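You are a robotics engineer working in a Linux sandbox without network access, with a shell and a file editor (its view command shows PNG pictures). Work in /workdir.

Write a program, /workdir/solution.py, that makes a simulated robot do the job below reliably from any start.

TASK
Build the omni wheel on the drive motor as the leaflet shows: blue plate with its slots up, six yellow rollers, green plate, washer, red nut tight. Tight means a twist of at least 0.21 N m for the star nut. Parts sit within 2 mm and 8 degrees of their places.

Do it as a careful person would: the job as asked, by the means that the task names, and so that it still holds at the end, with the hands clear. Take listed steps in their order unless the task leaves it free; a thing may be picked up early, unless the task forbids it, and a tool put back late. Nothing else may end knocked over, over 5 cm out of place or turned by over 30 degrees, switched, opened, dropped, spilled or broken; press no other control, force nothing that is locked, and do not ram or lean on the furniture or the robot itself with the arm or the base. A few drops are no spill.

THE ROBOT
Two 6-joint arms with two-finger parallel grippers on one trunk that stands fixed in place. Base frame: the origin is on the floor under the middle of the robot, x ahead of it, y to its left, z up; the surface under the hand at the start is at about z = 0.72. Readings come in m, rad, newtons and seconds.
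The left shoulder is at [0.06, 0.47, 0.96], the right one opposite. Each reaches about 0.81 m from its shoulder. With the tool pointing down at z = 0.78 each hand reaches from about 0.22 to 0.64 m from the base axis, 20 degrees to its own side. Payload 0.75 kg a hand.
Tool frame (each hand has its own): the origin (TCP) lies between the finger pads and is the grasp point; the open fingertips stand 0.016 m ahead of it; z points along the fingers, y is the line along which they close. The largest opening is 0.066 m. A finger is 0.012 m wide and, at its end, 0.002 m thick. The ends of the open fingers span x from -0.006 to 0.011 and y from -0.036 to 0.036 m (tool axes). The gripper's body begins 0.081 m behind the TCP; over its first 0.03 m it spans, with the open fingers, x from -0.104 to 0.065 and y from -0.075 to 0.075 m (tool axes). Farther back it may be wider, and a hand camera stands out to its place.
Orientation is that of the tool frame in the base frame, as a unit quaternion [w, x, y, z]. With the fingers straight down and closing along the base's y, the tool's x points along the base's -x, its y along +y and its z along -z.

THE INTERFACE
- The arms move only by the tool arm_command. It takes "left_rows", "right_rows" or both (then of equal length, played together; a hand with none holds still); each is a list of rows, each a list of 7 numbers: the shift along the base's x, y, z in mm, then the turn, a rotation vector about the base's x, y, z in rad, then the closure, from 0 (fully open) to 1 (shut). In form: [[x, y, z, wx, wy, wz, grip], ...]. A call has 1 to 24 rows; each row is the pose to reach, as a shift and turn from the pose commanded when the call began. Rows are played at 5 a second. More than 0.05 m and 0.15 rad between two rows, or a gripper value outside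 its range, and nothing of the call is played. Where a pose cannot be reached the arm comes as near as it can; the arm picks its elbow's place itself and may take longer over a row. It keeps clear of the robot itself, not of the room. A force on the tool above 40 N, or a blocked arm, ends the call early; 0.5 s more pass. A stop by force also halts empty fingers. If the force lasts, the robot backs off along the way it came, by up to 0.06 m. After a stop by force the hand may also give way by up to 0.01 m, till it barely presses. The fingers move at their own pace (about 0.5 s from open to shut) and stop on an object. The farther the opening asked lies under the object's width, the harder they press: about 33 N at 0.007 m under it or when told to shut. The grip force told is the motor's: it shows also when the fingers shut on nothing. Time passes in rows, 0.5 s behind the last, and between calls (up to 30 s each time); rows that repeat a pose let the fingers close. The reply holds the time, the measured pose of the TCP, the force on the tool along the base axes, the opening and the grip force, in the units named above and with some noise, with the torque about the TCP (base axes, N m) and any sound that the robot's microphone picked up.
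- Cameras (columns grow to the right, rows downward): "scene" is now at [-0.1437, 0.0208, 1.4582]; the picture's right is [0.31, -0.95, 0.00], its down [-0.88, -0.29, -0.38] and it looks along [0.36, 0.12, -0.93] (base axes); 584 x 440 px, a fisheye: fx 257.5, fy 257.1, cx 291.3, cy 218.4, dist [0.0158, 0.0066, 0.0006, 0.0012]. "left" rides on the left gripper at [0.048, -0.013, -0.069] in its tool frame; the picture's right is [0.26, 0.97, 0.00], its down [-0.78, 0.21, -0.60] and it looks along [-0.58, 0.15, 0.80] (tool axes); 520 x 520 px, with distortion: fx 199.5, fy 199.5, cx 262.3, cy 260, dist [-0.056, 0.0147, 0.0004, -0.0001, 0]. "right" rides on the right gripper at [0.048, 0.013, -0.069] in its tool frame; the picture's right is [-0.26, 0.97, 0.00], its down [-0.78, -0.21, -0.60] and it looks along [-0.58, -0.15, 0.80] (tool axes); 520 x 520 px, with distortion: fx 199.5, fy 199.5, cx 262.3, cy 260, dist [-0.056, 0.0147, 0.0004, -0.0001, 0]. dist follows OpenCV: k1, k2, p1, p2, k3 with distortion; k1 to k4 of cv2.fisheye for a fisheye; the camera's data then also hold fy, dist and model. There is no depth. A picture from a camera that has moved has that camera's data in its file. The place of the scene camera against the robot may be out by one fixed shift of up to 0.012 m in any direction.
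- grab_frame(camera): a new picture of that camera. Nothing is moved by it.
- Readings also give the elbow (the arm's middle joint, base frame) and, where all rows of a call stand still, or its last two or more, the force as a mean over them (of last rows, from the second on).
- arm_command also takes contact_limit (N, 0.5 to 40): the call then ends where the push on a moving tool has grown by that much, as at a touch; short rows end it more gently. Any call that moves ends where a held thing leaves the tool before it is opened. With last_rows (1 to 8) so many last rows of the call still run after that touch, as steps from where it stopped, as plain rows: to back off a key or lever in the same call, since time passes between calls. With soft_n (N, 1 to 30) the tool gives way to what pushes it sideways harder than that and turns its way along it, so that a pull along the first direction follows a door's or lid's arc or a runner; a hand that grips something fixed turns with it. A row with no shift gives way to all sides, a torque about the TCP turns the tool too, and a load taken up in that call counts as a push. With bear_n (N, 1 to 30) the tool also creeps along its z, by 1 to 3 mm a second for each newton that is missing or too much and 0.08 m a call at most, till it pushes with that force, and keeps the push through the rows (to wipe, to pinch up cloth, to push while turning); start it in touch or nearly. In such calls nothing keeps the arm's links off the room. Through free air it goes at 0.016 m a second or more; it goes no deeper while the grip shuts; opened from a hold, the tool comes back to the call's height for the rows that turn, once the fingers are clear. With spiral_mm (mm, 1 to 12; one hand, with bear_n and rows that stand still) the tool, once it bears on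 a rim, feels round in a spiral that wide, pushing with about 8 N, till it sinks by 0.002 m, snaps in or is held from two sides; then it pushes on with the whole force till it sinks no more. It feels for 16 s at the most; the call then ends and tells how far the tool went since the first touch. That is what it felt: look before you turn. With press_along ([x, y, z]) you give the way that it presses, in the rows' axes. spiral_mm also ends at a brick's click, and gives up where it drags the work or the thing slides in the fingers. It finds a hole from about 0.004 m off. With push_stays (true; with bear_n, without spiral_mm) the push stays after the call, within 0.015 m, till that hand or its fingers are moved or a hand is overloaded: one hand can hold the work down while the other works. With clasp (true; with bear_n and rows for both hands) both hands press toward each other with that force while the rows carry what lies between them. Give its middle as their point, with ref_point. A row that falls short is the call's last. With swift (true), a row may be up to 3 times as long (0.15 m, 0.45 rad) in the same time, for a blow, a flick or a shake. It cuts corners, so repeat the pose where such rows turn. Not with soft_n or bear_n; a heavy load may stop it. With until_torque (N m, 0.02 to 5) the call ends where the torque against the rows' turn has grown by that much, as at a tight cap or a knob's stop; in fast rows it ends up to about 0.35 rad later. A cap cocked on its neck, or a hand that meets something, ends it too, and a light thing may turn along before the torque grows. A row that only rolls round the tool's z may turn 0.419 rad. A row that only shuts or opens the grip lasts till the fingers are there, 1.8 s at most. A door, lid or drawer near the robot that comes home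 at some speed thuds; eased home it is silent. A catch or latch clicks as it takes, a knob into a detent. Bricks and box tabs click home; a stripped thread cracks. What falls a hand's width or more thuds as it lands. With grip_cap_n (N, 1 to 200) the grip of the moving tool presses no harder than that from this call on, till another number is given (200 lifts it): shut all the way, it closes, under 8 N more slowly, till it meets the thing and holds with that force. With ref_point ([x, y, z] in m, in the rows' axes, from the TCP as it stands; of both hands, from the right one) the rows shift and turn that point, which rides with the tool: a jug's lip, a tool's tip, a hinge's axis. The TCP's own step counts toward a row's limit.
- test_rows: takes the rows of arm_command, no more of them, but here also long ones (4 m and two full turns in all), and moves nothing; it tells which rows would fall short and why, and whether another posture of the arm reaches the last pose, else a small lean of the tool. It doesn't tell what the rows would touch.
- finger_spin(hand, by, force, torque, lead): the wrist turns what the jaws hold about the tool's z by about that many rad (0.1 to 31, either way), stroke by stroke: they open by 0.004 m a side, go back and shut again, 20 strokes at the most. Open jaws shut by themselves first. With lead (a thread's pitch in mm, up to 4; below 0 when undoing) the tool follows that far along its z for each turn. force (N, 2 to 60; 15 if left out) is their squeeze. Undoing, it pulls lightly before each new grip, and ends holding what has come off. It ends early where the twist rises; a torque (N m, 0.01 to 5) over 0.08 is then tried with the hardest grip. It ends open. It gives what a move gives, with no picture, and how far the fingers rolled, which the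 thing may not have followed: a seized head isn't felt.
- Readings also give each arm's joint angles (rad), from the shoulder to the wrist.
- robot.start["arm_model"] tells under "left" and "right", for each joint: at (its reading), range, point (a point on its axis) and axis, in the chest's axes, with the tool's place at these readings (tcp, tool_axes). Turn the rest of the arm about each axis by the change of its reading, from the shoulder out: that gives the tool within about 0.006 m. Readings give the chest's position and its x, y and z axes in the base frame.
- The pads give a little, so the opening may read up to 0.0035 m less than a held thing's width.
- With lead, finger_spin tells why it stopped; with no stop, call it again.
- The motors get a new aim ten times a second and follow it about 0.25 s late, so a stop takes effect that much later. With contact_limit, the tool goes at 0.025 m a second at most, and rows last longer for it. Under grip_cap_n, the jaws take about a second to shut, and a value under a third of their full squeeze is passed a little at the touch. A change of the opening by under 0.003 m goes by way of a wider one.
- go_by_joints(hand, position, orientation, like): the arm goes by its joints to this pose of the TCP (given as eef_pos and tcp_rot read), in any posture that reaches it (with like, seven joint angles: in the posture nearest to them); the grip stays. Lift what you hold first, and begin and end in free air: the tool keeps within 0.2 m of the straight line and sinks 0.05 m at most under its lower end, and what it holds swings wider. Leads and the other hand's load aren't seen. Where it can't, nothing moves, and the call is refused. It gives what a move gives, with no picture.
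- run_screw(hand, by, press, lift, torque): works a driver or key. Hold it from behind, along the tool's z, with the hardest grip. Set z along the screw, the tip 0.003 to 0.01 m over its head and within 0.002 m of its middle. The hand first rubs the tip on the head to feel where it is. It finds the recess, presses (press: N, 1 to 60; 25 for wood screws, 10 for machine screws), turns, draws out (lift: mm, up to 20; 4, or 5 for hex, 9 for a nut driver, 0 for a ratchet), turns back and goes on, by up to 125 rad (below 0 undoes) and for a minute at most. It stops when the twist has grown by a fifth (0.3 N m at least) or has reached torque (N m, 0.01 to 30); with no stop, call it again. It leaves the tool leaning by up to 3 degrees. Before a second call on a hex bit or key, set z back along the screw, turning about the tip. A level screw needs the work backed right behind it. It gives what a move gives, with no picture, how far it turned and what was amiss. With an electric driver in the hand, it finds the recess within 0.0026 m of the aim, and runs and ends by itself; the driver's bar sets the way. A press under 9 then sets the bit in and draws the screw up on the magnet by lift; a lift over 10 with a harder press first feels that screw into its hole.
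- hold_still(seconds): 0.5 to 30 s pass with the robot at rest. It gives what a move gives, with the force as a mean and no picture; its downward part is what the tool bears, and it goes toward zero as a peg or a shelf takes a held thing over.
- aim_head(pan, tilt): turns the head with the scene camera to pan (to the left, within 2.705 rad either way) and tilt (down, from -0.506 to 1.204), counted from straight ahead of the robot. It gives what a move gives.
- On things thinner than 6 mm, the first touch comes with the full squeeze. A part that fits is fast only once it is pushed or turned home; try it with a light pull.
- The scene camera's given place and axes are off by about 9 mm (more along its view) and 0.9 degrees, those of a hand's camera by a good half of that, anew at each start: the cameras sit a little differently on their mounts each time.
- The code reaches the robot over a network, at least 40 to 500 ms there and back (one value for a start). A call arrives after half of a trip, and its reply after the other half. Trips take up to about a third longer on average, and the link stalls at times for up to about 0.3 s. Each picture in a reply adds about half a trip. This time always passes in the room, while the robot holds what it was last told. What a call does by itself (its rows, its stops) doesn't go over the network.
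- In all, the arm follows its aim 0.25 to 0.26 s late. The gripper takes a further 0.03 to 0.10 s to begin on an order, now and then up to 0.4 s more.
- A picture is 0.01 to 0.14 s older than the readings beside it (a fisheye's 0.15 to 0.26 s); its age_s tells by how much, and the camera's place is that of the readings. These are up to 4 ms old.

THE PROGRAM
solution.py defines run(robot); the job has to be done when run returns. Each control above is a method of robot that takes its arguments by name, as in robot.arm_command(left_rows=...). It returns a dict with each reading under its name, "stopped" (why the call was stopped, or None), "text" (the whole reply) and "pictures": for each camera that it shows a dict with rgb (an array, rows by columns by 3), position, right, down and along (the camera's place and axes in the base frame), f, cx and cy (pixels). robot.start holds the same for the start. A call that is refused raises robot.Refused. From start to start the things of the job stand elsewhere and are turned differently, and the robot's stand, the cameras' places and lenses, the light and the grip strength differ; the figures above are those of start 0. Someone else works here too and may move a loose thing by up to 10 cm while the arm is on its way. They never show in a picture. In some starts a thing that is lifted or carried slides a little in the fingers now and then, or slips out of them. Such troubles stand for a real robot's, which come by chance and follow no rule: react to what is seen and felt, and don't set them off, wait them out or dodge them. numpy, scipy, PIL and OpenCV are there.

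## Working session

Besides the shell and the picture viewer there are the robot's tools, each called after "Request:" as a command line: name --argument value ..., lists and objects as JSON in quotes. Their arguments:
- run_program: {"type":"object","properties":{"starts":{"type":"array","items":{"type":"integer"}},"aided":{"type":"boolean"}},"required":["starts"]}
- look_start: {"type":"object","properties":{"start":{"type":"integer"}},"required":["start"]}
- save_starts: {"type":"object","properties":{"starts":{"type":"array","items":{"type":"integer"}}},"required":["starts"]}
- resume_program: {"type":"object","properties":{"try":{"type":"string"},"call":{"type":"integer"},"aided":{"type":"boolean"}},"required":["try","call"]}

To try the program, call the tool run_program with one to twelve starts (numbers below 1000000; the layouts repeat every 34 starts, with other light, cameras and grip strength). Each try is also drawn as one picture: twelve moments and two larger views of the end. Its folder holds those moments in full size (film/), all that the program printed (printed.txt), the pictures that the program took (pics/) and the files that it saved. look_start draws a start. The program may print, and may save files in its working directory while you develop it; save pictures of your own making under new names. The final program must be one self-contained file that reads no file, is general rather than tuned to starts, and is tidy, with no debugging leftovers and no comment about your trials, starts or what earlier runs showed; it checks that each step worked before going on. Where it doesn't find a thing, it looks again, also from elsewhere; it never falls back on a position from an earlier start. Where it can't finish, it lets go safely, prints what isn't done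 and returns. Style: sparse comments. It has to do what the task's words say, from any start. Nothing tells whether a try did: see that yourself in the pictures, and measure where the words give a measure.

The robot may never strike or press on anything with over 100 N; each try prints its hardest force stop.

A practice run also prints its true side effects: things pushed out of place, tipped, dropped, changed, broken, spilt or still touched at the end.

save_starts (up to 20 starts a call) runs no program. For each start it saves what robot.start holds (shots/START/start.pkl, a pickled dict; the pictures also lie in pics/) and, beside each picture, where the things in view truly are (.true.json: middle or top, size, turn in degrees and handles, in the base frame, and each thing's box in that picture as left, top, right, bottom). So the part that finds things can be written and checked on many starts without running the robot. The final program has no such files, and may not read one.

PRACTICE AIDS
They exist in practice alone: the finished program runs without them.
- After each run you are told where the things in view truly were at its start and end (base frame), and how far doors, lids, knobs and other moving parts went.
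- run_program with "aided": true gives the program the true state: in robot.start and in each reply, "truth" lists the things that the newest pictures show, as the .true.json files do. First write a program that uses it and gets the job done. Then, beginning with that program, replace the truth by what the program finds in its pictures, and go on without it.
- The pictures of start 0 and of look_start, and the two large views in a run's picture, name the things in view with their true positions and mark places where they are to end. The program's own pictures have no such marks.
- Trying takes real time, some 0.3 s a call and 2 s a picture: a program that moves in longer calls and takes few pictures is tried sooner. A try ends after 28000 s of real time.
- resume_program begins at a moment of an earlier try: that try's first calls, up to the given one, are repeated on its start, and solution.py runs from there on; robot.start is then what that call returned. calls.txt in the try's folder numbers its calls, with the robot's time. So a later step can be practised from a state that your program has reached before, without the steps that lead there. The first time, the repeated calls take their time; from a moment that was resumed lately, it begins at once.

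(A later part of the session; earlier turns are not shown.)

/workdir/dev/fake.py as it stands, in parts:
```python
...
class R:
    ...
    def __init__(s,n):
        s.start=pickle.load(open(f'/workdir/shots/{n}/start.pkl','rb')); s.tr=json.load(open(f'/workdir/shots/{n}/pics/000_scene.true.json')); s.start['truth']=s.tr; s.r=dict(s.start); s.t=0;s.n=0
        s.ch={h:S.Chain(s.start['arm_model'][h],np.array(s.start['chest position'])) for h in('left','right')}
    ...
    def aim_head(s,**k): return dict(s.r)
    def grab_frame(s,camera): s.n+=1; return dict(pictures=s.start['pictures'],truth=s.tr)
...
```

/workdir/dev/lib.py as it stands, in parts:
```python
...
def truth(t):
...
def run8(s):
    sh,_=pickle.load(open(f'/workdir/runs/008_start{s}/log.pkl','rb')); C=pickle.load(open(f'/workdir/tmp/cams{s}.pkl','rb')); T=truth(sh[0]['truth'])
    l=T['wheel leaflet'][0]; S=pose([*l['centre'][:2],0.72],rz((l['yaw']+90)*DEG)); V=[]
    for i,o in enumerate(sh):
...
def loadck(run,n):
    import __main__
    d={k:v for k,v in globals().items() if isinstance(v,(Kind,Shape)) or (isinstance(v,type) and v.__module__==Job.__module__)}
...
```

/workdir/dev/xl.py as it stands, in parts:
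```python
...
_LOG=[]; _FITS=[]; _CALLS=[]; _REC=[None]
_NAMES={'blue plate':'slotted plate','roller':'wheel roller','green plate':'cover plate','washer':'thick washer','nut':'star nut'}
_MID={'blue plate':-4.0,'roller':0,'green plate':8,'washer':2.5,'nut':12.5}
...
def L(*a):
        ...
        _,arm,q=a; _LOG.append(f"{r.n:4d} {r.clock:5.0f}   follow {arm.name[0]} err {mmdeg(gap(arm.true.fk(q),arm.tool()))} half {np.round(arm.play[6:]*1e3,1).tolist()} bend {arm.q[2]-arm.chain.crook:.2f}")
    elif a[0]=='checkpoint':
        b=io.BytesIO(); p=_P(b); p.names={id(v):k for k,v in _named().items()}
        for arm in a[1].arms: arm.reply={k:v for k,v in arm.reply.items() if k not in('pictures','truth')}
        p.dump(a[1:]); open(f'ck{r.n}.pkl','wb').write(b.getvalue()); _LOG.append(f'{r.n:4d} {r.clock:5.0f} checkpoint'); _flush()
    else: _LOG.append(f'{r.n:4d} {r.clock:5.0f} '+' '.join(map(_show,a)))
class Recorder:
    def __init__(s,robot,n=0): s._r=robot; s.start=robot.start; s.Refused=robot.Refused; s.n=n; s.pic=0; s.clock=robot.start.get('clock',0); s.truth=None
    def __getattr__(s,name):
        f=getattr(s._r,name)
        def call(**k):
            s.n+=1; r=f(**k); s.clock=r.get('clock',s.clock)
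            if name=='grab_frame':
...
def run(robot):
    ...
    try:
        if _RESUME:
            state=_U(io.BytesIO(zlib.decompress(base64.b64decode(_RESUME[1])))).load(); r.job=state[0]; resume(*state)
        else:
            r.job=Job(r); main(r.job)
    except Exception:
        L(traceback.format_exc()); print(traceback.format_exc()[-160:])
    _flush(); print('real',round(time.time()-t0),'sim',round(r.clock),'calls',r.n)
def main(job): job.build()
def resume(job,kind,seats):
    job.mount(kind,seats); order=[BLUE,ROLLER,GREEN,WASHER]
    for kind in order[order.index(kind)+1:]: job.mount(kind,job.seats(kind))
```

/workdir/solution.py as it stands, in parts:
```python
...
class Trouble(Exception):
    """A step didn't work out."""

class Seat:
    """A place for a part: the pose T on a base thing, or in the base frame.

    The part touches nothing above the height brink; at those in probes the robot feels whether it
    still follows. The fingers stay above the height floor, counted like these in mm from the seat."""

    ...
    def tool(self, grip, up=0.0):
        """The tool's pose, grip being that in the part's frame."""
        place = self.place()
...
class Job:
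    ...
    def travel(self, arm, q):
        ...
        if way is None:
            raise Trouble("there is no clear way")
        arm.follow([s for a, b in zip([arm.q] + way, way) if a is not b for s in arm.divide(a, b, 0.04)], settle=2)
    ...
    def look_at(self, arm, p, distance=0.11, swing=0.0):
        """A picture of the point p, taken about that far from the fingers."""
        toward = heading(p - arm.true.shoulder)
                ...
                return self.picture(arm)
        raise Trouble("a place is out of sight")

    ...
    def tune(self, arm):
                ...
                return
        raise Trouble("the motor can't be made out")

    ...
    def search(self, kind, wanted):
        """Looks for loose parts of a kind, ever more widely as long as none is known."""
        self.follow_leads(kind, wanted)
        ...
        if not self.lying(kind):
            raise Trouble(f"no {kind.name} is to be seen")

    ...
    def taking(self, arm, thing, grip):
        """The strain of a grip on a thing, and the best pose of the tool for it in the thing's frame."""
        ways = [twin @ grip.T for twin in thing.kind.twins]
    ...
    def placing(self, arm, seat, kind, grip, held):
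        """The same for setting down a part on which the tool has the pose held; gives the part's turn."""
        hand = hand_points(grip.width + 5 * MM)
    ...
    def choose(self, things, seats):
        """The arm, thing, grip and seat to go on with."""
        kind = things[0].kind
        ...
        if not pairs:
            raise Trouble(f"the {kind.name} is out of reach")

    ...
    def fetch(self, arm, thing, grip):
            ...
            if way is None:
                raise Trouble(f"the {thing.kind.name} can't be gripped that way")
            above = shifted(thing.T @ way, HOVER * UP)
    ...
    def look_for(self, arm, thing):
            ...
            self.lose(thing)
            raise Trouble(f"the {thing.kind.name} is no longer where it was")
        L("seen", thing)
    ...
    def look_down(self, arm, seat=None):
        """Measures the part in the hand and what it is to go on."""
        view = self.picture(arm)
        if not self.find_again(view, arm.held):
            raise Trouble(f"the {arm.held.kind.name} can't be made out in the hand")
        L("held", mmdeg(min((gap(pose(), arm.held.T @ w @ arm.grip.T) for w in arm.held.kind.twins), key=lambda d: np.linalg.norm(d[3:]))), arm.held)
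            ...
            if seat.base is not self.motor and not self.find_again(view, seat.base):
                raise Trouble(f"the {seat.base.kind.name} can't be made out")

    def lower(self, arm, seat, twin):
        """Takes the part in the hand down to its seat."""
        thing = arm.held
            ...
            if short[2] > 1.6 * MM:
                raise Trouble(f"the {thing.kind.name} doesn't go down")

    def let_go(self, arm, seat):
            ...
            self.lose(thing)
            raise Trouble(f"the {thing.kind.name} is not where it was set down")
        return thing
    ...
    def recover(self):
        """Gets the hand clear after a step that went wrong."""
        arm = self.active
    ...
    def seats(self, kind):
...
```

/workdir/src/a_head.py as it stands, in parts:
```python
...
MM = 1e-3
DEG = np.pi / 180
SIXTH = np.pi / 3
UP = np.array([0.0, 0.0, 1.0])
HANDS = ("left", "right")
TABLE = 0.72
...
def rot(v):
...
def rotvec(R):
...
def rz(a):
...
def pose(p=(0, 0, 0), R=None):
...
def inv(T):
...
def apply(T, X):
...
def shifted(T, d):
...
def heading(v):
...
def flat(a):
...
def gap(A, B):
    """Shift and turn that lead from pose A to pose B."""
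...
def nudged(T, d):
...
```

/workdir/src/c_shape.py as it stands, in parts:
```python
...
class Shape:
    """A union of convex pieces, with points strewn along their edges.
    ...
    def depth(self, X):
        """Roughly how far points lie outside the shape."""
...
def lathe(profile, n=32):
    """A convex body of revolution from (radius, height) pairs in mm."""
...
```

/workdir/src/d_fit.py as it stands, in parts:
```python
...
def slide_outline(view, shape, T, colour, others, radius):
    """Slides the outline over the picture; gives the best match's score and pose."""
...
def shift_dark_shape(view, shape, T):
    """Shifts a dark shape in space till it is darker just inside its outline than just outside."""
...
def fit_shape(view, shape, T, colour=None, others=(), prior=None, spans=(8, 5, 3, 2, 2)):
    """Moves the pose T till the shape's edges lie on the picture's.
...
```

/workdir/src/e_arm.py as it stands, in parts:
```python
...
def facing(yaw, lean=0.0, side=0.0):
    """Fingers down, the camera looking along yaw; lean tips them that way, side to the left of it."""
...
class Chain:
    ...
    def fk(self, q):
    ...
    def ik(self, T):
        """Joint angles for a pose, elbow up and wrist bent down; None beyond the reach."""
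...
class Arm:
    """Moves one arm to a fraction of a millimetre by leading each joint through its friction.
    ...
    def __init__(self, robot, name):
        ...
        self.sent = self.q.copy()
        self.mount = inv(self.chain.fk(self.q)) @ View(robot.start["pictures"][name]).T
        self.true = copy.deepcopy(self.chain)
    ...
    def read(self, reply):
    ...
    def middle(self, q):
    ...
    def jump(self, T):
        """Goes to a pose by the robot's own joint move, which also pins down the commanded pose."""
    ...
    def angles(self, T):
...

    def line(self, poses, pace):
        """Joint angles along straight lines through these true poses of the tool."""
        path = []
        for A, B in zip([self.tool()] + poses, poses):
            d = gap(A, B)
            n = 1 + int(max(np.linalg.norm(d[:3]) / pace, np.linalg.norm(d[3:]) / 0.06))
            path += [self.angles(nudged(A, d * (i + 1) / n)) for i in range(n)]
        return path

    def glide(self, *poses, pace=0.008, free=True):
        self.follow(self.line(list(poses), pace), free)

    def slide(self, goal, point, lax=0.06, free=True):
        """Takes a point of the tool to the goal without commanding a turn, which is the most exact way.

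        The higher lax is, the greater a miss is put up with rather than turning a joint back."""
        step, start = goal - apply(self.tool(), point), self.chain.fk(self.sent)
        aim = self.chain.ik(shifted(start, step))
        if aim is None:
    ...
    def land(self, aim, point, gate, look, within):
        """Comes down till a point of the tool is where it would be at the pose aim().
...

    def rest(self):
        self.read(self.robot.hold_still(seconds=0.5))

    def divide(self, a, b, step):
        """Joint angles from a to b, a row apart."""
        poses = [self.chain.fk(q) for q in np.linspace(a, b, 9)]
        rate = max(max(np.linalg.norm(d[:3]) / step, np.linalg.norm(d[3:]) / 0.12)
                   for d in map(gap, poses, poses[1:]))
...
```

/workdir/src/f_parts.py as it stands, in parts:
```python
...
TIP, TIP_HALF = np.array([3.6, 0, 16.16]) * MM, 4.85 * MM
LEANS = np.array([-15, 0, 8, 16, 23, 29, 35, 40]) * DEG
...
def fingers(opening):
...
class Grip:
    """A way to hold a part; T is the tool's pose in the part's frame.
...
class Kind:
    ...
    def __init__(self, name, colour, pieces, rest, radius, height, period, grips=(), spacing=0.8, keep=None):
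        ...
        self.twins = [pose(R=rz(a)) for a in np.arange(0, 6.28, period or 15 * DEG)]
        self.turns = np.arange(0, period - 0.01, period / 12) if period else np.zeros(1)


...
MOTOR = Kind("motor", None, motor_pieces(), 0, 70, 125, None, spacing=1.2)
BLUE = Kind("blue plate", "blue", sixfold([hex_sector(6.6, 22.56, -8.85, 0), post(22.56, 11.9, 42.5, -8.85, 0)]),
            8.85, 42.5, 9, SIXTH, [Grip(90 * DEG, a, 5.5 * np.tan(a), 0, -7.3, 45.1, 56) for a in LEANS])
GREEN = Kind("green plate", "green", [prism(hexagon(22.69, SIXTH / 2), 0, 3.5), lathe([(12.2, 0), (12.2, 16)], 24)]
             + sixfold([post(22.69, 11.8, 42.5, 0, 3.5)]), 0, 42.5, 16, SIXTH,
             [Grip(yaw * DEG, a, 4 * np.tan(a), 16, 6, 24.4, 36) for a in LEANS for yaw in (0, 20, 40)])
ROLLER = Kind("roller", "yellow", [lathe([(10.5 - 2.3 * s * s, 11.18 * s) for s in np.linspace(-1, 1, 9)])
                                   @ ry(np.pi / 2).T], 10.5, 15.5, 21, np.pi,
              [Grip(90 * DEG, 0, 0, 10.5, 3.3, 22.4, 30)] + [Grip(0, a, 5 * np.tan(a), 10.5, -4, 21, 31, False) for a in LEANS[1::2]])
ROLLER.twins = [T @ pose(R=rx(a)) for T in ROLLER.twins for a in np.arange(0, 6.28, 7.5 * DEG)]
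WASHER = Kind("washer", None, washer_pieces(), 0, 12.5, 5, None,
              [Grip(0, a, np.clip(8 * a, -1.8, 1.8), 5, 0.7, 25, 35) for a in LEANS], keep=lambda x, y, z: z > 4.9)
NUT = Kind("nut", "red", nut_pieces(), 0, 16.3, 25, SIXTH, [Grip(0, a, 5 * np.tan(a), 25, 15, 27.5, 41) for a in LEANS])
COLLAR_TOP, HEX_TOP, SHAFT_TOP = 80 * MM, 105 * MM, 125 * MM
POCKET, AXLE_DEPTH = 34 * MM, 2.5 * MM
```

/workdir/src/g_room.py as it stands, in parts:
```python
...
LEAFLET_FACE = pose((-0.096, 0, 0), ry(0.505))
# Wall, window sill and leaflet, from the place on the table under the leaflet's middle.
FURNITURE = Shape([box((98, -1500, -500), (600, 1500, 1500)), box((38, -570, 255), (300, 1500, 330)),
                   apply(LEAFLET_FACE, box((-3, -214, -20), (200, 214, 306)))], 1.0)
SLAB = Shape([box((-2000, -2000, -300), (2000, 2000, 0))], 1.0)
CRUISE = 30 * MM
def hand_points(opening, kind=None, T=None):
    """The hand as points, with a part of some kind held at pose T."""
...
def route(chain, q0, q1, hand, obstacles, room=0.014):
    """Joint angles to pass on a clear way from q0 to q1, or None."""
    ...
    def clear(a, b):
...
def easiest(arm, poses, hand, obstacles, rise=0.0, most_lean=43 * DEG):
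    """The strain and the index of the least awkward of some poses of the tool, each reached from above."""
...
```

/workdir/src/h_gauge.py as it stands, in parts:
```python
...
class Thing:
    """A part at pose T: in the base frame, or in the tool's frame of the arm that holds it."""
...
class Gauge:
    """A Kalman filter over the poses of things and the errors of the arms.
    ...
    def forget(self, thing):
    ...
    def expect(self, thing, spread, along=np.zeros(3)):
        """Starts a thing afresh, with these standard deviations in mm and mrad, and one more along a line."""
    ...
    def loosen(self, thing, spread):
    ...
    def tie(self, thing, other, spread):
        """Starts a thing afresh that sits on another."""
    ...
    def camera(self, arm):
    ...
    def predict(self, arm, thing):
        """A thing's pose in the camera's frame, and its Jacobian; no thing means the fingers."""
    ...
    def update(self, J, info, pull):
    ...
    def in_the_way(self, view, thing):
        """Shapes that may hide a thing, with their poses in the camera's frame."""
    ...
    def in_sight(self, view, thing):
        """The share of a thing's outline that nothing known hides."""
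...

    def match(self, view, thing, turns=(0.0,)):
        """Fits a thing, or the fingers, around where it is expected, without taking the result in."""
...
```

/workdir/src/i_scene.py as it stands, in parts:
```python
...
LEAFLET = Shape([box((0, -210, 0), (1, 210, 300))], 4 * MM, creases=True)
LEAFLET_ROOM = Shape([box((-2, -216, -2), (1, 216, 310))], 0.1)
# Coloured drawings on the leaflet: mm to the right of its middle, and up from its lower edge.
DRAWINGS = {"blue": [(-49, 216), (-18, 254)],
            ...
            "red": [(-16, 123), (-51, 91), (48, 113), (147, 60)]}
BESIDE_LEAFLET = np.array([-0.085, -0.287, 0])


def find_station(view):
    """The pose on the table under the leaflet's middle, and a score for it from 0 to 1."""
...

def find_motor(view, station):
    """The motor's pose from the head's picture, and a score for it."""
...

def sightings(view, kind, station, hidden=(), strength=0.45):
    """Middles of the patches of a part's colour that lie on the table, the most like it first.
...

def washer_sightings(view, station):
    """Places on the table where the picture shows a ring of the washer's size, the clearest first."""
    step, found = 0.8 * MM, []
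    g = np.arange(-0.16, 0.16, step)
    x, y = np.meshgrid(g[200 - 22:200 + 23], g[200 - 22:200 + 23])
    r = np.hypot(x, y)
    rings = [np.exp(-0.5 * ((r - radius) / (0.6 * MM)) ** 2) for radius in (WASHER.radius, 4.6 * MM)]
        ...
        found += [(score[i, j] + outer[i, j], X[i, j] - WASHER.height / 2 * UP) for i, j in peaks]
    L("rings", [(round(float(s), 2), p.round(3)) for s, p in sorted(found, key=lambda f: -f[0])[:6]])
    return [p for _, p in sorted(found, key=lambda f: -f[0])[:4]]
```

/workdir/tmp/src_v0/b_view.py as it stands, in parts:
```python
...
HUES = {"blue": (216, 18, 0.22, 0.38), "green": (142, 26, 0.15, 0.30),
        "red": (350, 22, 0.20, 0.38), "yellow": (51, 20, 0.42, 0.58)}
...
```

View /workdir/tmp/a.png

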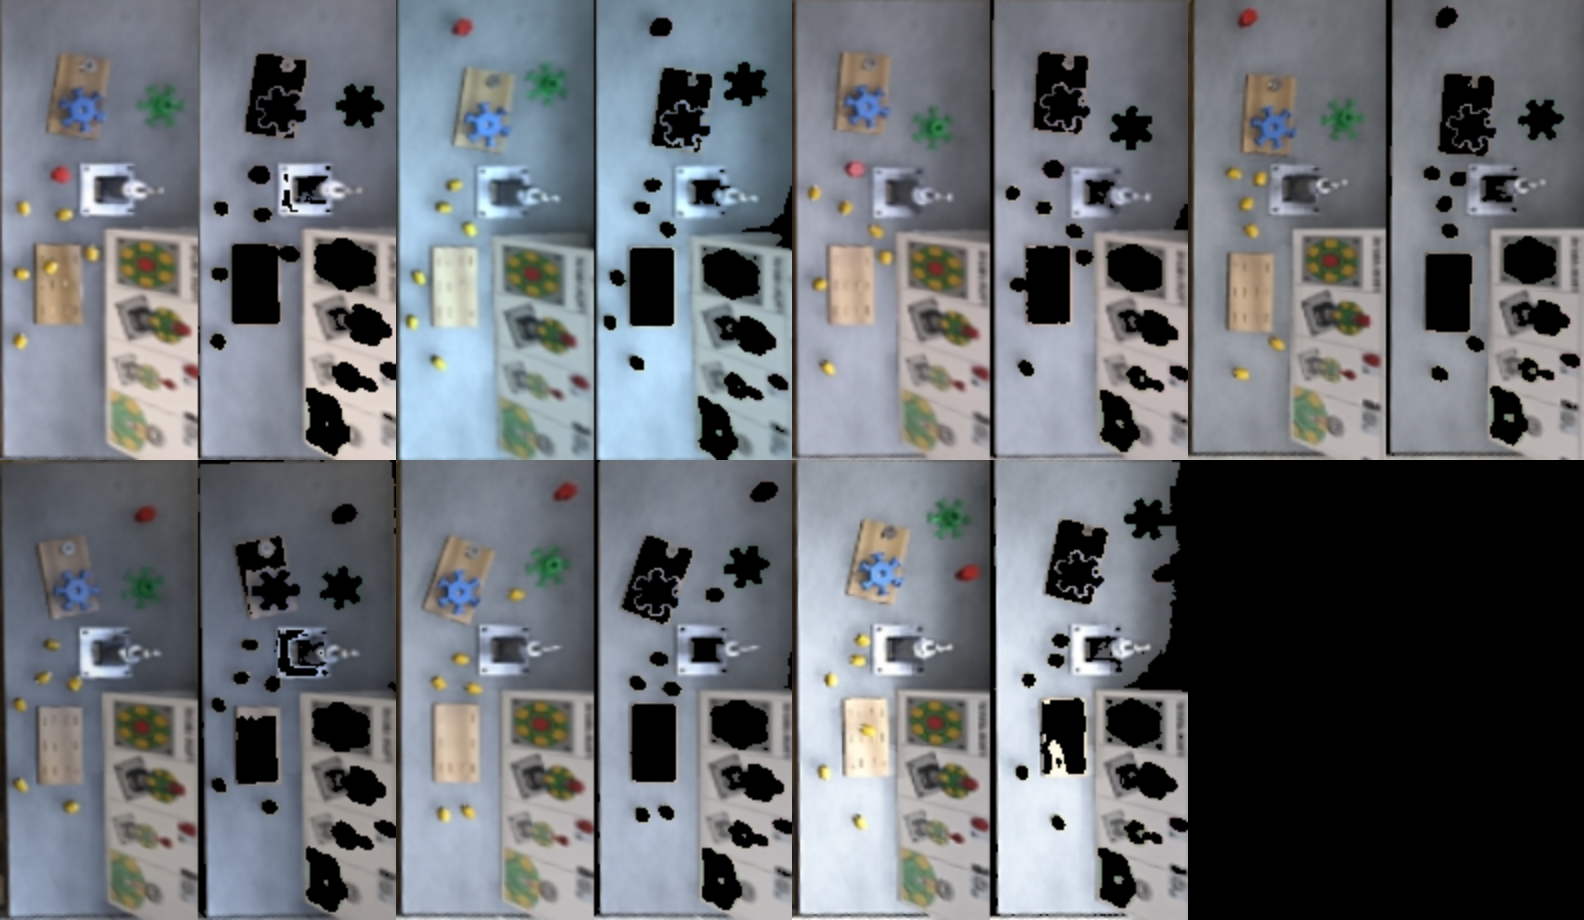

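```bash
cd /workdir && cp -r src tmp/src_016 && python3 - <<'E'
import re
def sub(f,a,b,n=1):
    s=open(f).read(); assert s.count(a)>=1,(f,a); open(f,'w').write(s.replace(a,b) if n==0 else s.replace(a,b,n))
# arm
f='src/e_arm.py'
sub(f,'''    def line(self, poses, pace):
        """Joint angles along straight lines through these true poses of the tool."""
        path = []
        for A, B in zip([self.tool()] + poses, poses):
            d = gap(A, B)
            n = 1 + int(max(np.linalg.norm(d[:3]) / pace, np.linalg.norm(d[3:]) / 0.06))
            path += [self.angles(nudged(A, d * (i + 1) / n)) for i in range(n)]
        return path

    def glide(self, *poses, pace=0.008, free=True):
        self.follow(self.line(list(poses), pace), free)
''','''    def glide(self, *poses, pace=0.008, free=True):
        """Goes along straight lines through these true poses of the tool."""
        path = []
        for A, B in zip((self.tool(),) + poses, poses):
            d = gap(A, B)
            n = 1 + int(max(np.linalg.norm(d[:3]) / pace, np.linalg.norm(d[3:]) / 0.06))
            path += [self.angles(nudged(A, d * (i + 1) / n)) for i in range(n)]
        self.follow(path, free)
''')
sub(f,'''    def rest(self):
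        self.read(self.robot.hold_still(seconds=0.5))
''','''    def rest(self):
        self.read(self.robot.hold_still(seconds=0.5))

    def relax(self):
        """Stops pushing on whatever the tool touches."""
        self.follow([self.q], False)
''')
# parts
f='src/f_parts.py'
sub(f,'''        self.turns = np.arange(0, period - 0.01, period / 12) if period else np.zeros(1)
''','''        self.turns = np.outer(np.arange(-6, 6) * period / 12 if period else [0], UP)
        tilts = [rot(flat(a) * tilt * DEG) for tilt, n in ((14, 6), (30, 9), (48, 12)) for a in np.arange(n) * 6.28 / n]
        self.tumbles = np.array([rotvec(R @ rot(turn)) for R in [np.eye(3)] + tilts for turn in self.turns[::2]])
''')
sub(f,"[Grip(90 * DEG, 0, 0, 10.5, 3.3, 22.4, 30)] + [Grip(0, a, 5 * np.tan(a), 10.5, -4, 21, 31, False) for a in LEANS[1::2]])",
"[Grip(90 * DEG, 0, 0, 10.5, 2.2, 22.4, 27.5)]\n              + [Grip(0, a, 5 * np.tan(a), 10.5, -4, 21, 31, False) for a in LEANS[1::2]])")
# room
f='src/g_room.py'
sub(f,'''# Wall, window sill and leaflet, from the place on the table under the leaflet's middle.
FURNITURE = Shape([box((98, -1500, -500), (600, 1500, 1500)), box((38, -570, 255), (300, 1500, 330)),
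                   apply(LEAFLET_FACE, box((-3, -214, -20), (200, 214, 306)))], 1.0)
''','''# The leaflet's stand counts from the table under its middle; wall, window sill and table count from the motor.
STAND = Shape([apply(LEAFLET_FACE, box((-3, -214, -20), (200, 214, 306)))], 1.0)
WALL = Shape([box((190, -1500, -500), (600, 1500, 1500)), box((130, -280, 260), (300, 1500, 330))], 1.0)
TABLE_X, TABLE_Y = (-0.205, 0.195), (-0.38, 0.54)
''')
# gauge
f='src/h_gauge.py'
s=open(f).read(); s=s[:s.index("    def match(")]+'''    def match(self, view, thing, turns=np.zeros((1, 3))):
        """Fits a thing, or the fingers, around where it is expected, without taking the result in.

        turns are the rotations by which the thing may differ from that."""
        T, J = self.predict(view.arm, thing)
        far = np.linalg.norm(T[:3, 3])
        shape, colour = (thing.kind.shape, thing.kind.colour) if thing else (view.fingers, None)
        others = self.in_the_way(view, thing) if thing else ()
        # What no picture tells better: the edges' bias, above all along the line of sight.
        bias = max(0.004, 0.35 * far / view.f[0] / shape.size)
        floor = np.diag([(0.0006 * far) ** 2] * 3 + [(0.7 * bias) ** 2] * 3)
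        floor[:3, :3] += bias ** 2 * np.outer(T[:3, 3], T[:3, 3])
        spread = J @ self.P @ J.T + floor
        across = np.eye(3) - np.outer(T[:3, 3], T[:3, 3]) / far ** 2
        blur = np.sqrt(np.linalg.eigvalsh(across @ spread[:3, :3] @ across)[-1]) * view.f[0] / far
        starts, spans = [(T, T)], (3, 2, 2)
        if thing is None and blur > 1:
            starts, spans = [(shift_dark_shape(view, shape, T), T)], (5, 4, 3, 2, 2)
        elif blur > 1 or len(turns) > 1:
            turned = [nudged(T, np.r_[0, 0, 0, turn @ view.T[:3, :3]]) for turn in turns]
            tries = [(*slide_outline(view, shape, t, colour, others, min(3 * blur + 1, 45)), t) for t in turned]
            starts = [t[1:] for t in sorted(tries, key=lambda t: -t[0])[:3 + len(turns) // 30]]
            spans = (5, 4, 3, 2, 2)
        firm = np.linalg.inv(spread)
        fit, centre = max(((fit_shape(view, shape, start, colour, others, (centre, firm), spans), centre)
                           for start, centre in starts), key=lambda f: f[0].share * min(f[0].count, 10))
        d = gap(centre, fit.T)
        soften = np.linalg.inv(np.eye(6) + fit.info @ floor)
        fit.J, fit.turn, fit.odd = J, inv(T) @ centre, d @ firm @ d
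        fit.info, fit.pull = soften @ fit.info, soften @ (fit.info + firm) @ d
        L("fit", view, thing, fit, d, blur)
        if fit.count < 7 or fit.odd > 40:
            fit.share = 0.0
        return fit

    def accept(self, view, thing, fit):
        if thing:
            thing.T = thing.T @ fit.turn
        self.update(fit.J, fit.info, fit.pull)
        view.T = self.camera(view.arm)

    def measure(self, view, thing, share=0.55, turns=np.zeros((1, 3))):
        """Looks for a thing where it is expected; says whether it was found there."""
        fit = self.match(view, thing, turns)
        if fit.share >= share:
            self.accept(view, thing, fit)
        return fit.share >= share

    def track(self, view, thing):
        """The same for a thing that may have shifted."""
        self.loosen(thing, [0.3, 0.3, 0.3, 10, 10, 10])
        fit, steady = self.match(view, thing), self.P.copy()
        if fit.share < 0.8:
            self.loosen(thing, [4, 4, 4, 120, 120, 120])
            pivots = np.outer(np.arange(-3, 4) * 0.2, view.arm.tool()[:3, 1])
            moved = self.match(view, thing, pivots if thing.holder else thing.kind.turns)
            if moved.share > max(fit.share + 0.17, 0.62):
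                self.accept(view, thing, moved)
                return True
            self.P = steady
        if fit.share > 0.45:
            self.accept(view, thing, fit)
        return fit.share > 0.45


'''
open(f,'w').write(s)
# scene
f='src/i_scene.py'
s=open(f).read()
s=s.replace("LEAFLET_ROOM = Shape([box((-2, -216, -2), (1, 216, 310))], 0.1)\n","")
s=s.replace("BESIDE_LEAFLET = np.array([-0.085, -0.287, 0])","BESIDE_LEAFLET = np.array([-0.087, -0.288, 0])")
s=s.replace("def find_station(view)","def find_leaflet(view)")
a=s.index("def find_motor"); b=s.index("def sightings")
s=s[:a].replace("station","leaflet")+'''def place_leaflet(views, T):
    """Shifts and turns the leaflet on the table till its edges lie on those in the hands' pictures."""
    corners = np.array([(0, -210, 300), (0, -210, 0), (0, 210, 0), (0, 210, 300)]) * MM
    rim = np.vstack([np.linspace(a, b, 32)[1:-1] for a, b in zip(corners, corners[1:])])
    outward = np.repeat([[0, -1, 0], [0, 0, -1], [0, 1, 0]], 30, 0)
    for step, count in ((3 * MM, 9), (1 * MM, 3)):
        X = apply(LEAFLET_FACE, rim + outward * np.array([-1.8, -0.6, 0.6, 1.8])[:, None, None] * max(step, 2 * MM))
        shifts = np.mgrid[-count:count + 1, -count:count + 1, 0:1].reshape(3, -1).T * step
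        tries = []
        for a in np.arange(-count, count + 1) * step / 0.24:
            turned, score = T @ pose(R=rz(a)), 0
            for view in views:
                P = apply(inv(view.T), apply(turned, X) + shifts[:, None, None])
                uv = view.project(P)
                c = np.log(view.sample(view.rgb, uv) + 20)
                seen = (view.inside(uv) & (P[..., 2] > 0.03) & (c.mean(-1) > np.log(60))).all(1)
                inner, outer = c[:, :2], c[:, 2:]
                rise = np.linalg.norm((inner - outer).mean(1), axis=-1) - np.linalg.norm(np.ptp(inner, axis=1), axis=-1)
                score = score + (np.clip(rise, 0, 0.2) * seen).sum(1)
            tries.append((score.max(), shifted(turned, shifts[score.argmax()])))
        T = max(tries, key=lambda t: t[0])[1]
    return T


def find_motor(view, leaflet):
    """The motor's place in the head's picture."""
    near = apply(leaflet, BESIDE_LEAFLET)
    _, T = max((slide_outline(view, MOTOR.shape, inv(view.T) @ pose(near, rz(a * DEG)), None, (), 16)
                for a in range(-8, 9, 4)), key=lambda t: t[0])
    return view.on_level(view.pixels(apply(view.T @ T, 0.03 * UP)), TABLE + 0.03) - 0.03 * UP


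def on_table(room, X, margin=0.0):
    x, y = np.moveaxis(apply(inv(room), X)[..., :2], -1, 0)
    return (x > TABLE_X[0] + margin) & (x < TABLE_X[1] - margin) & (y > TABLE_Y[0] + margin) & (y < TABLE_Y[1] - margin)


def bare_table(view, room):
    """Points on the table, and how far each lies from anything else that the picture shows."""
    step = 4 * MM
    x, y = np.meshgrid(np.arange(*TABLE_X, step), np.arange(*TABLE_Y, step))
    X = apply(room, np.dstack([x, y, 0 * x]))
    c = np.log(view.sample(view.rgb, view.pixels(X)) + 15)
    c -= np.median(c, (0, 1))
    light = c.mean(-1)
    bare = (np.ptp(c, axis=-1) < 0.17) & (np.abs(light) < 0.6) & (np.hypot(*np.gradient(light)) < 0.06)
    return X.reshape(-1, 3), step * ndimage.distance_transform_edt(np.pad(bare, 1))[1:-1, 1:-1].ravel()


'''+s[b:].replace("station","room")
s=s.replace("def sightings(view, kind, room, hidden=(), strength=0.45)","def sightings(view, kind, room, hidden, strength=0.45)")
s=s.replace("    for shape, T in [(LEAFLET_ROOM, room @ LEAFLET_FACE), *hidden]:","    for shape, T in hidden:")
s=s.replace("\n\n\n\n\ndef washer_sightings","\n\n\ndef washer_sightings")
s=s.replace('''        score = np.minimum(outer, inner) * view.inside(uv, 10) * on_table(room, X)
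''','''        plastic = cv2.filter2D(view.sample(sum(map(view.colour, HUES)), uv), -1, (r < 0.011) / (r < 0.011).sum())
        score = np.minimum(outer, inner) * view.inside(uv, 10) * on_table(room, X) * (plastic < 0.3)
''')
s=s.replace('''    L("rings", [(round(float(s), 2), p.round(3)) for s, p in sorted(found, key=lambda f: -f[0])[:6]])\n''','')
open(f,'w').write(s)
E
cat > src/k_job.py <<'E'
# ---------------------------------------------------------------- the job

HOVER = 38 * MM
RELAY = 25.0
WHEEL_ROOM = Shape([lathe([(56, 66), (56, 112), (22, 145)], 12)], 1.0)


class Trouble(Exception):
    """A step didn't work out."""


class Hopeless(Exception):
    """The job can't be finished."""


class Seat:
    """A place for a part: the pose T on a base thing, or in the base frame.

    Heights count in mm from there. The part touches nothing above the first of the stages, at the others
    the robot feels whether it still follows, and it may stop short by slack. The fingers stay above floor."""

    def __init__(self, kind, base, T, stages, slack=1.6, floor=-100, twins=None):
        self.kind, self.base, self.T, self.twins = kind, base, T, twins or kind.twins
        self.stages, self.slack, self.floor = np.array(stages) * MM, slack * MM, floor * MM
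        self.hover = self.stages[0] + 29 * MM
        self.part = None

    def place(self):
        return self.base.T @ self.T if self.base else self.T

    def tool(self, grip, up=0.0):
        """The tool's pose, grip being that in the part's frame."""
        place = self.place()
        T = place @ grip
        lowest = apply(T, TIP)[2] - TIP_HALF * abs(T[2, 0]) - 0.015 * abs(T[2, 1])
        return shifted(T, max(up, place[2, 3] + self.floor + 0.6 * MM - lowest) * UP)

    def holds(self, thing):
        d = min((gap(self.place() @ twin, thing.T) for twin in self.twins), key=lambda d: np.linalg.norm(d[3:]))
        L("sits", mmdeg(d), thing)
        return np.linalg.norm(d[:2]) < 1.9 * MM and d[2] < self.slack + 0.3 * MM and np.linalg.norm(d[3:5]) < 0.11


class Bench:
    """The table with all that is known to be on it, and the ways of getting about and looking."""

    def __init__(self, robot):
        self.robot = robot
        self.arms = [Arm(robot, name) for name in HANDS]
        self.gauge = Gauge(self.arms)
        self.leaflet = self.motor = self.active = self.clear = self.head_view = None
        self.head_shift = np.zeros(3)
        self.margin = 0.025
        self.loose, self.leads = [], {}

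    def room(self):
        return pose(np.r_[self.motor.T[:2, 3], TABLE], rz(heading(self.motor.T[:3, 0])))

    def obstacles(self, *without):
        things = [(t.kind.shape, t.T) for t in self.gauge.things if not t.holder and t not in without]
        return [(WALL, self.room()), (STAND, self.leaflet)] + things

    def hand(self, arm, margin=0.0):
        load = (arm.held.kind, arm.held.T) if arm.held else ()
        return hand_points(arm.opening, *load) + [0, 0, 0, margin + self.margin]

    @staticmethod
    def home(arm):
        return arm.chain.ik(pose((0.27, arm.chain.shoulder[1], 1.0), facing(0)))

    def travel(self, arm, q):
        if self.active is not arm:
            self.park()
        self.active = arm
        way = route(arm.true, arm.q, q, self.hand(arm), self.obstacles())
        if way is None:
            raise Trouble("there is no clear way")
        self.clear = None
        arm.follow([s for a, b in zip([arm.q] + way, way) if a is not b for s in arm.divide(a, b, 0.04)], settle=2)
        self.clear = arm.tool()[2, 3]

    def park(self):
        if self.active:
            self.travel(self.active, self.home(self.active))
        self.active = None

    def nearest(self, p):
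        return min(self.arms, key=lambda arm: max(np.linalg.norm((p - arm.true.shoulder)[:2]), 0.55)
                   - 0.02 * (arm is self.active))

    def picture(self, arm):
        return self.gauge.take(arm, self.robot.grab_frame(camera=arm.name)["pictures"][arm.name])

    def look_at(self, arm, p, distance=0.11, swing=0.0):
        """A picture of the point p, taken about that far from the fingers."""
        toward = heading(p - arm.true.shoulder)
        for yaws, farther in (([swing], 0), ([swing / 2], 0), ([0, -0.5, 0.5], 0), ([0, -0.5, 0.5], 0.04), ([0], 0.1)):
            turns = [facing(toward + yaw, lean) for yaw in yaws for lean in np.arange(0, 1.01, 0.125)]
            poses = [pose(p - R[:, 2] * (distance + farther), R) for R in turns]
            _, i = easiest(arm, poses, self.hand(arm, 0.01), self.obstacles(), most_lean=1.05)
            if i is not None:
                self.travel(arm, arm.angles(poses[i]))
                return self.picture(arm)
        raise Trouble("a place is out of sight")

    def head_picture(self):
        self.park()
        self.head_view = View(self.robot.grab_frame(camera="scene")["pictures"]["scene"])
        self.head_view.T = shifted(self.head_view.T, self.head_shift)
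        return self.head_view

    def survey(self):
        """Finds the leaflet and the motor beside it, roughly."""
        for pan, tilt in ((0, 0.9), (0.25, 0.8), (-0.25, 1.0)):
            self.robot.aim_head(pan=pan, tilt=tilt)
            leaflet, score = find_leaflet(self.head_picture())
            if score > 0.3:
                break
        else:
            raise Hopeless("the leaflet and the motor are not in sight")
        self.correct_head((TABLE - leaflet[2, 3]) * UP)
        self.motor = Thing(MOTOR, pose(find_motor(self.head_view, shifted(leaflet, self.head_shift))))
        self.gauge.expect(self.motor, [16, 16, 2, 2, 2, 40])
        self.leaflet = self.room() @ pose(-BESIDE_LEAFLET)

    def correct_head(self, shift):
        self.head_shift = self.head_shift + shift
        self.head_view.T = shifted(self.head_view.T, shift)

    def note_leads(self, strength=0.45):
        """Notes where parts seem to lie in the head's last picture."""
        hidden = [(STAND, self.leaflet), (WHEEL_ROOM, self.room())]
        for kind in (BLUE, ROLLER, GREEN, NUT):
            self.leads[kind] = sightings(self.head_view, kind, self.room(), hidden, strength)
        L("leads", {kind.name: len(p) for kind, p in self.leads.items()})

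    def tune(self, arm):
        """Learns an arm's errors from several looks at the motor; gives the pictures."""
        views = []
        for distance, swing in ((0.15, 0.0), (0.11, 0.8), (0.11, -0.8), (0.2, 0.4), (0.2, -0.4), (0.13, 0.0)):
            guess = self.motor.T
            view = self.look_at(arm, guess[:3, 3] + 0.06 * UP, distance, swing)
            self.gauge.loosen(self.motor, [0, 0, 0, 0, 0, 10])
            if self.gauge.measure(view, self.motor, 0.66, np.outer([0] if views else np.arange(-12, 13, 3) * DEG, UP)):
                views.append((view, inv(self.motor.T) @ view.T))
                shift = (self.motor.T - guess)[:3, 3] * [1, 1, 0]
                self.correct_head(shift)
                self.leaflet = shifted(self.leaflet, shift)
            if len(views) == 3:
                for view, T in views:
                    view.T = self.motor.T @ T
                return [view for view, _ in views]
        raise Hopeless("the motor can't be made out")

    def begin(self):
        for arm in self.arms:
            self.gauge.measure(self.gauge.take(arm, self.robot.start["pictures"][arm.name]), None)
            arm.jump(arm.chain.fk(arm.q + [0, -0.15, 0.12, 0, 0.03, 0]))
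            arm.follow(arm.divide(arm.q, self.home(arm), 0.045))
        self.survey()
        views = [view for arm in self.arms for view in self.tune(arm)]
        self.leaflet = place_leaflet(views, self.room() @ pose(-BESIDE_LEAFLET))
        self.margin = 0.0
        self.note_leads()
        L("motor", self.motor, "leaflet", self.leaflet[:2, 3], heading(self.leaflet[:3, 0]) / DEG)

    def drop(self, thing):
        self.gauge.forget(thing)
        self.loose = [t for t in self.loose if t is not thing]

    def lose(self, thing):
        p = thing.place()[:3, 3]
        self.drop(thing)
        self.leads.setdefault(thing.kind, []).insert(0, np.r_[p[:2], TABLE + 0.01])

    def lying(self, kind):
        return [t for t in self.loose if t.kind is kind]

    def overlaps(self, thing):
        return any(np.linalg.norm((t.T - thing.T)[:3, 3]) < min(t.kind.radius, thing.kind.radius)
                   for t in self.gauge.things if t is not thing and not t.holder)

    def spot(self, view, wanted, tumbled=False):
        """Takes in the loose parts that a hand's picture shows well; the wanted kind may lie tilted."""
        for thing in self.loose:
            if self.gauge.in_sight(view, thing) > 0.7 and not self.gauge.track(view, thing):
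                self.drop(thing)
        for kind in (BLUE, GREEN, NUT, ROLLER, WASHER):
            if kind is not WASHER:
                points = sightings(view, kind, self.room(), [(view.fingers, view.arm.tool())] + self.obstacles()[1:])
            elif wanted in (BLUE, WASHER):
                points = washer_sightings(view, self.room())
            else:
                continue
            for p in points:
                if kind is ROLLER or not self.lying(kind):
                    self.identify(view, kind, p, tumbled and kind is wanted)

    def identify(self, view, kind, p, tumbled):
        sight = p - view.T[:3, 3]
        thing = Thing(kind, pose(p + (kind.rest - kind.height / 2) * UP))
        if np.linalg.norm(sight) > 0.33 or self.overlaps(thing):
            return
        lean = 150 if tumbled else 120 if kind is ROLLER else 30
        self.gauge.expect(thing, [3, 3, 3, lean, lean, 200], (0.025 if tumbled else 0.011) * sight / sight[2])
        share = 0.65 if kind.colour else 0.8
        if self.gauge.measure(view, thing, share, kind.tumbles if tumbled else kind.turns) and not self.overlaps(thing):
            self.loose.append(thing)
            L("spotted", thing)
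        else:
            self.gauge.forget(thing)

    def inspect(self, p, kind, distance=0.12, swing=0.0, tumbled=False):
        arm = self.nearest(p)
        arm.jaws(arm.WIDE)
        try:
            self.spot(self.look_at(arm, p, distance, swing), kind, tumbled)
        except Trouble:
            pass

    def follow_leads(self, kind, wanted, swings=(0.0,)):
        leads = self.leads.setdefault(kind, [])
        while leads and len(self.lying(kind)) < wanted:
            p = leads.pop(0)
            for swing in swings:
                if all(np.linalg.norm((t.T[:3, 3] - p)[:2]) > 0.02 for t in self.lying(kind)):
                    self.inspect(p, kind, 0.12, swing, swing != 0)

    def search(self, kind, wanted):
        """Looks for loose parts of a kind, ever more widely as long as none is known."""
        self.follow_leads(kind, wanted)
        for strength in (0.45, 0.15):
            if not self.lying(kind) and kind.colour:
                self.head_picture()
                self.note_leads(strength)
                self.follow_leads(kind, wanted, (0.0, 0.7, -0.7))
        around = [(0.09, -0.05), (-0.08, -0.06), (-0.08, 0.06), (0.09, 0.05)]
        sweep = around + [(x, y) for y in (-0.17, -0.3) for x in (-0.1, 0.09)] + [(-0.11, y) for y in (0.17, 0.31, 0.45)]
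        for tumbled in (False, True):
            for p in sweep:
                if self.lying(kind):
                    return
                self.inspect(apply(self.room(), (*p, 0)), kind, 0.16, 0.5 * tumbled, tumbled)
        if not self.lying(kind):
            raise Hopeless(f"no {kind.name} is to be seen")


class Job(Bench):
    def __init__(self, robot):
        super().__init__(robot)
        self.seats, self.setbacks, self.blocked = [], [], []
        self.plan = None
        self.fails = 0

    # ------------------------------------------------------------ planning

    def taking(self, arm, thing, grip):
        """The strain of a grip on a thing, and the best pose of the tool for it in the thing's frame."""
        ways = [twin @ grip.T for twin in thing.kind.twins]
        strain, i = easiest(arm, [thing.T @ T for T in ways], hand_points(grip.opening), self.obstacles(thing), HOVER)
        return strain, None if i is None else ways[i]

    def placing(self, arm, seat, grip, held):
        """The same for setting down a part on which the tool has the pose held; gives the part's turn."""
        poses = [seat.tool(twin @ held) for twin in seat.twins]
        strain, i = easiest(arm, poses, hand_points(grip.width + 5 * MM), self.obstacles(seat.base), seat.hover)
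        return strain, None if i is None else seat.twins[i]

    def dislike(self, arm, grip, p):
        """Extra strain for what has gone wrong at that place before."""
        return sum(1.5 + 3 * (g is grip) for a, g, at in self.setbacks if a is arm and np.linalg.norm(at - p) < 0.015)

    def choose(self, things, seats):
        """The arm, thing, grip and seat to go on with."""
        kind = things[0].kind
        best = np.full((len(things), len(seats)), 1e3)
        ways = {}
        for arm in self.arms:
            for grip in kind.grips:
                take = [self.taking(arm, t, grip)[0] + self.dislike(arm, grip, t.T[:3, 3]) for t in things]
                if min(take) == np.inf:
                    continue
                put = [self.placing(arm, seat, grip, grip.T)[0] if grip.final else np.inf for seat in seats]
                strain = np.add.outer(take, np.minimum(put, RELAY)) + 0.3 * (arm is not self.active)
                ways.update({(i, j): (arm, things[i], grip, seats[j]) for i, j in np.argwhere(strain < best)})
                best = np.minimum(best, strain)
        pairs = [pair for pair in zip(*linear_sum_assignment(best)) if pair in ways]
        L("choose", best.round(1).tolist())
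        if not pairs:
            for thing in things:
                self.lose(thing)
            raise Trouble(f"the {kind.name} is out of reach")

        def urgency(pair):
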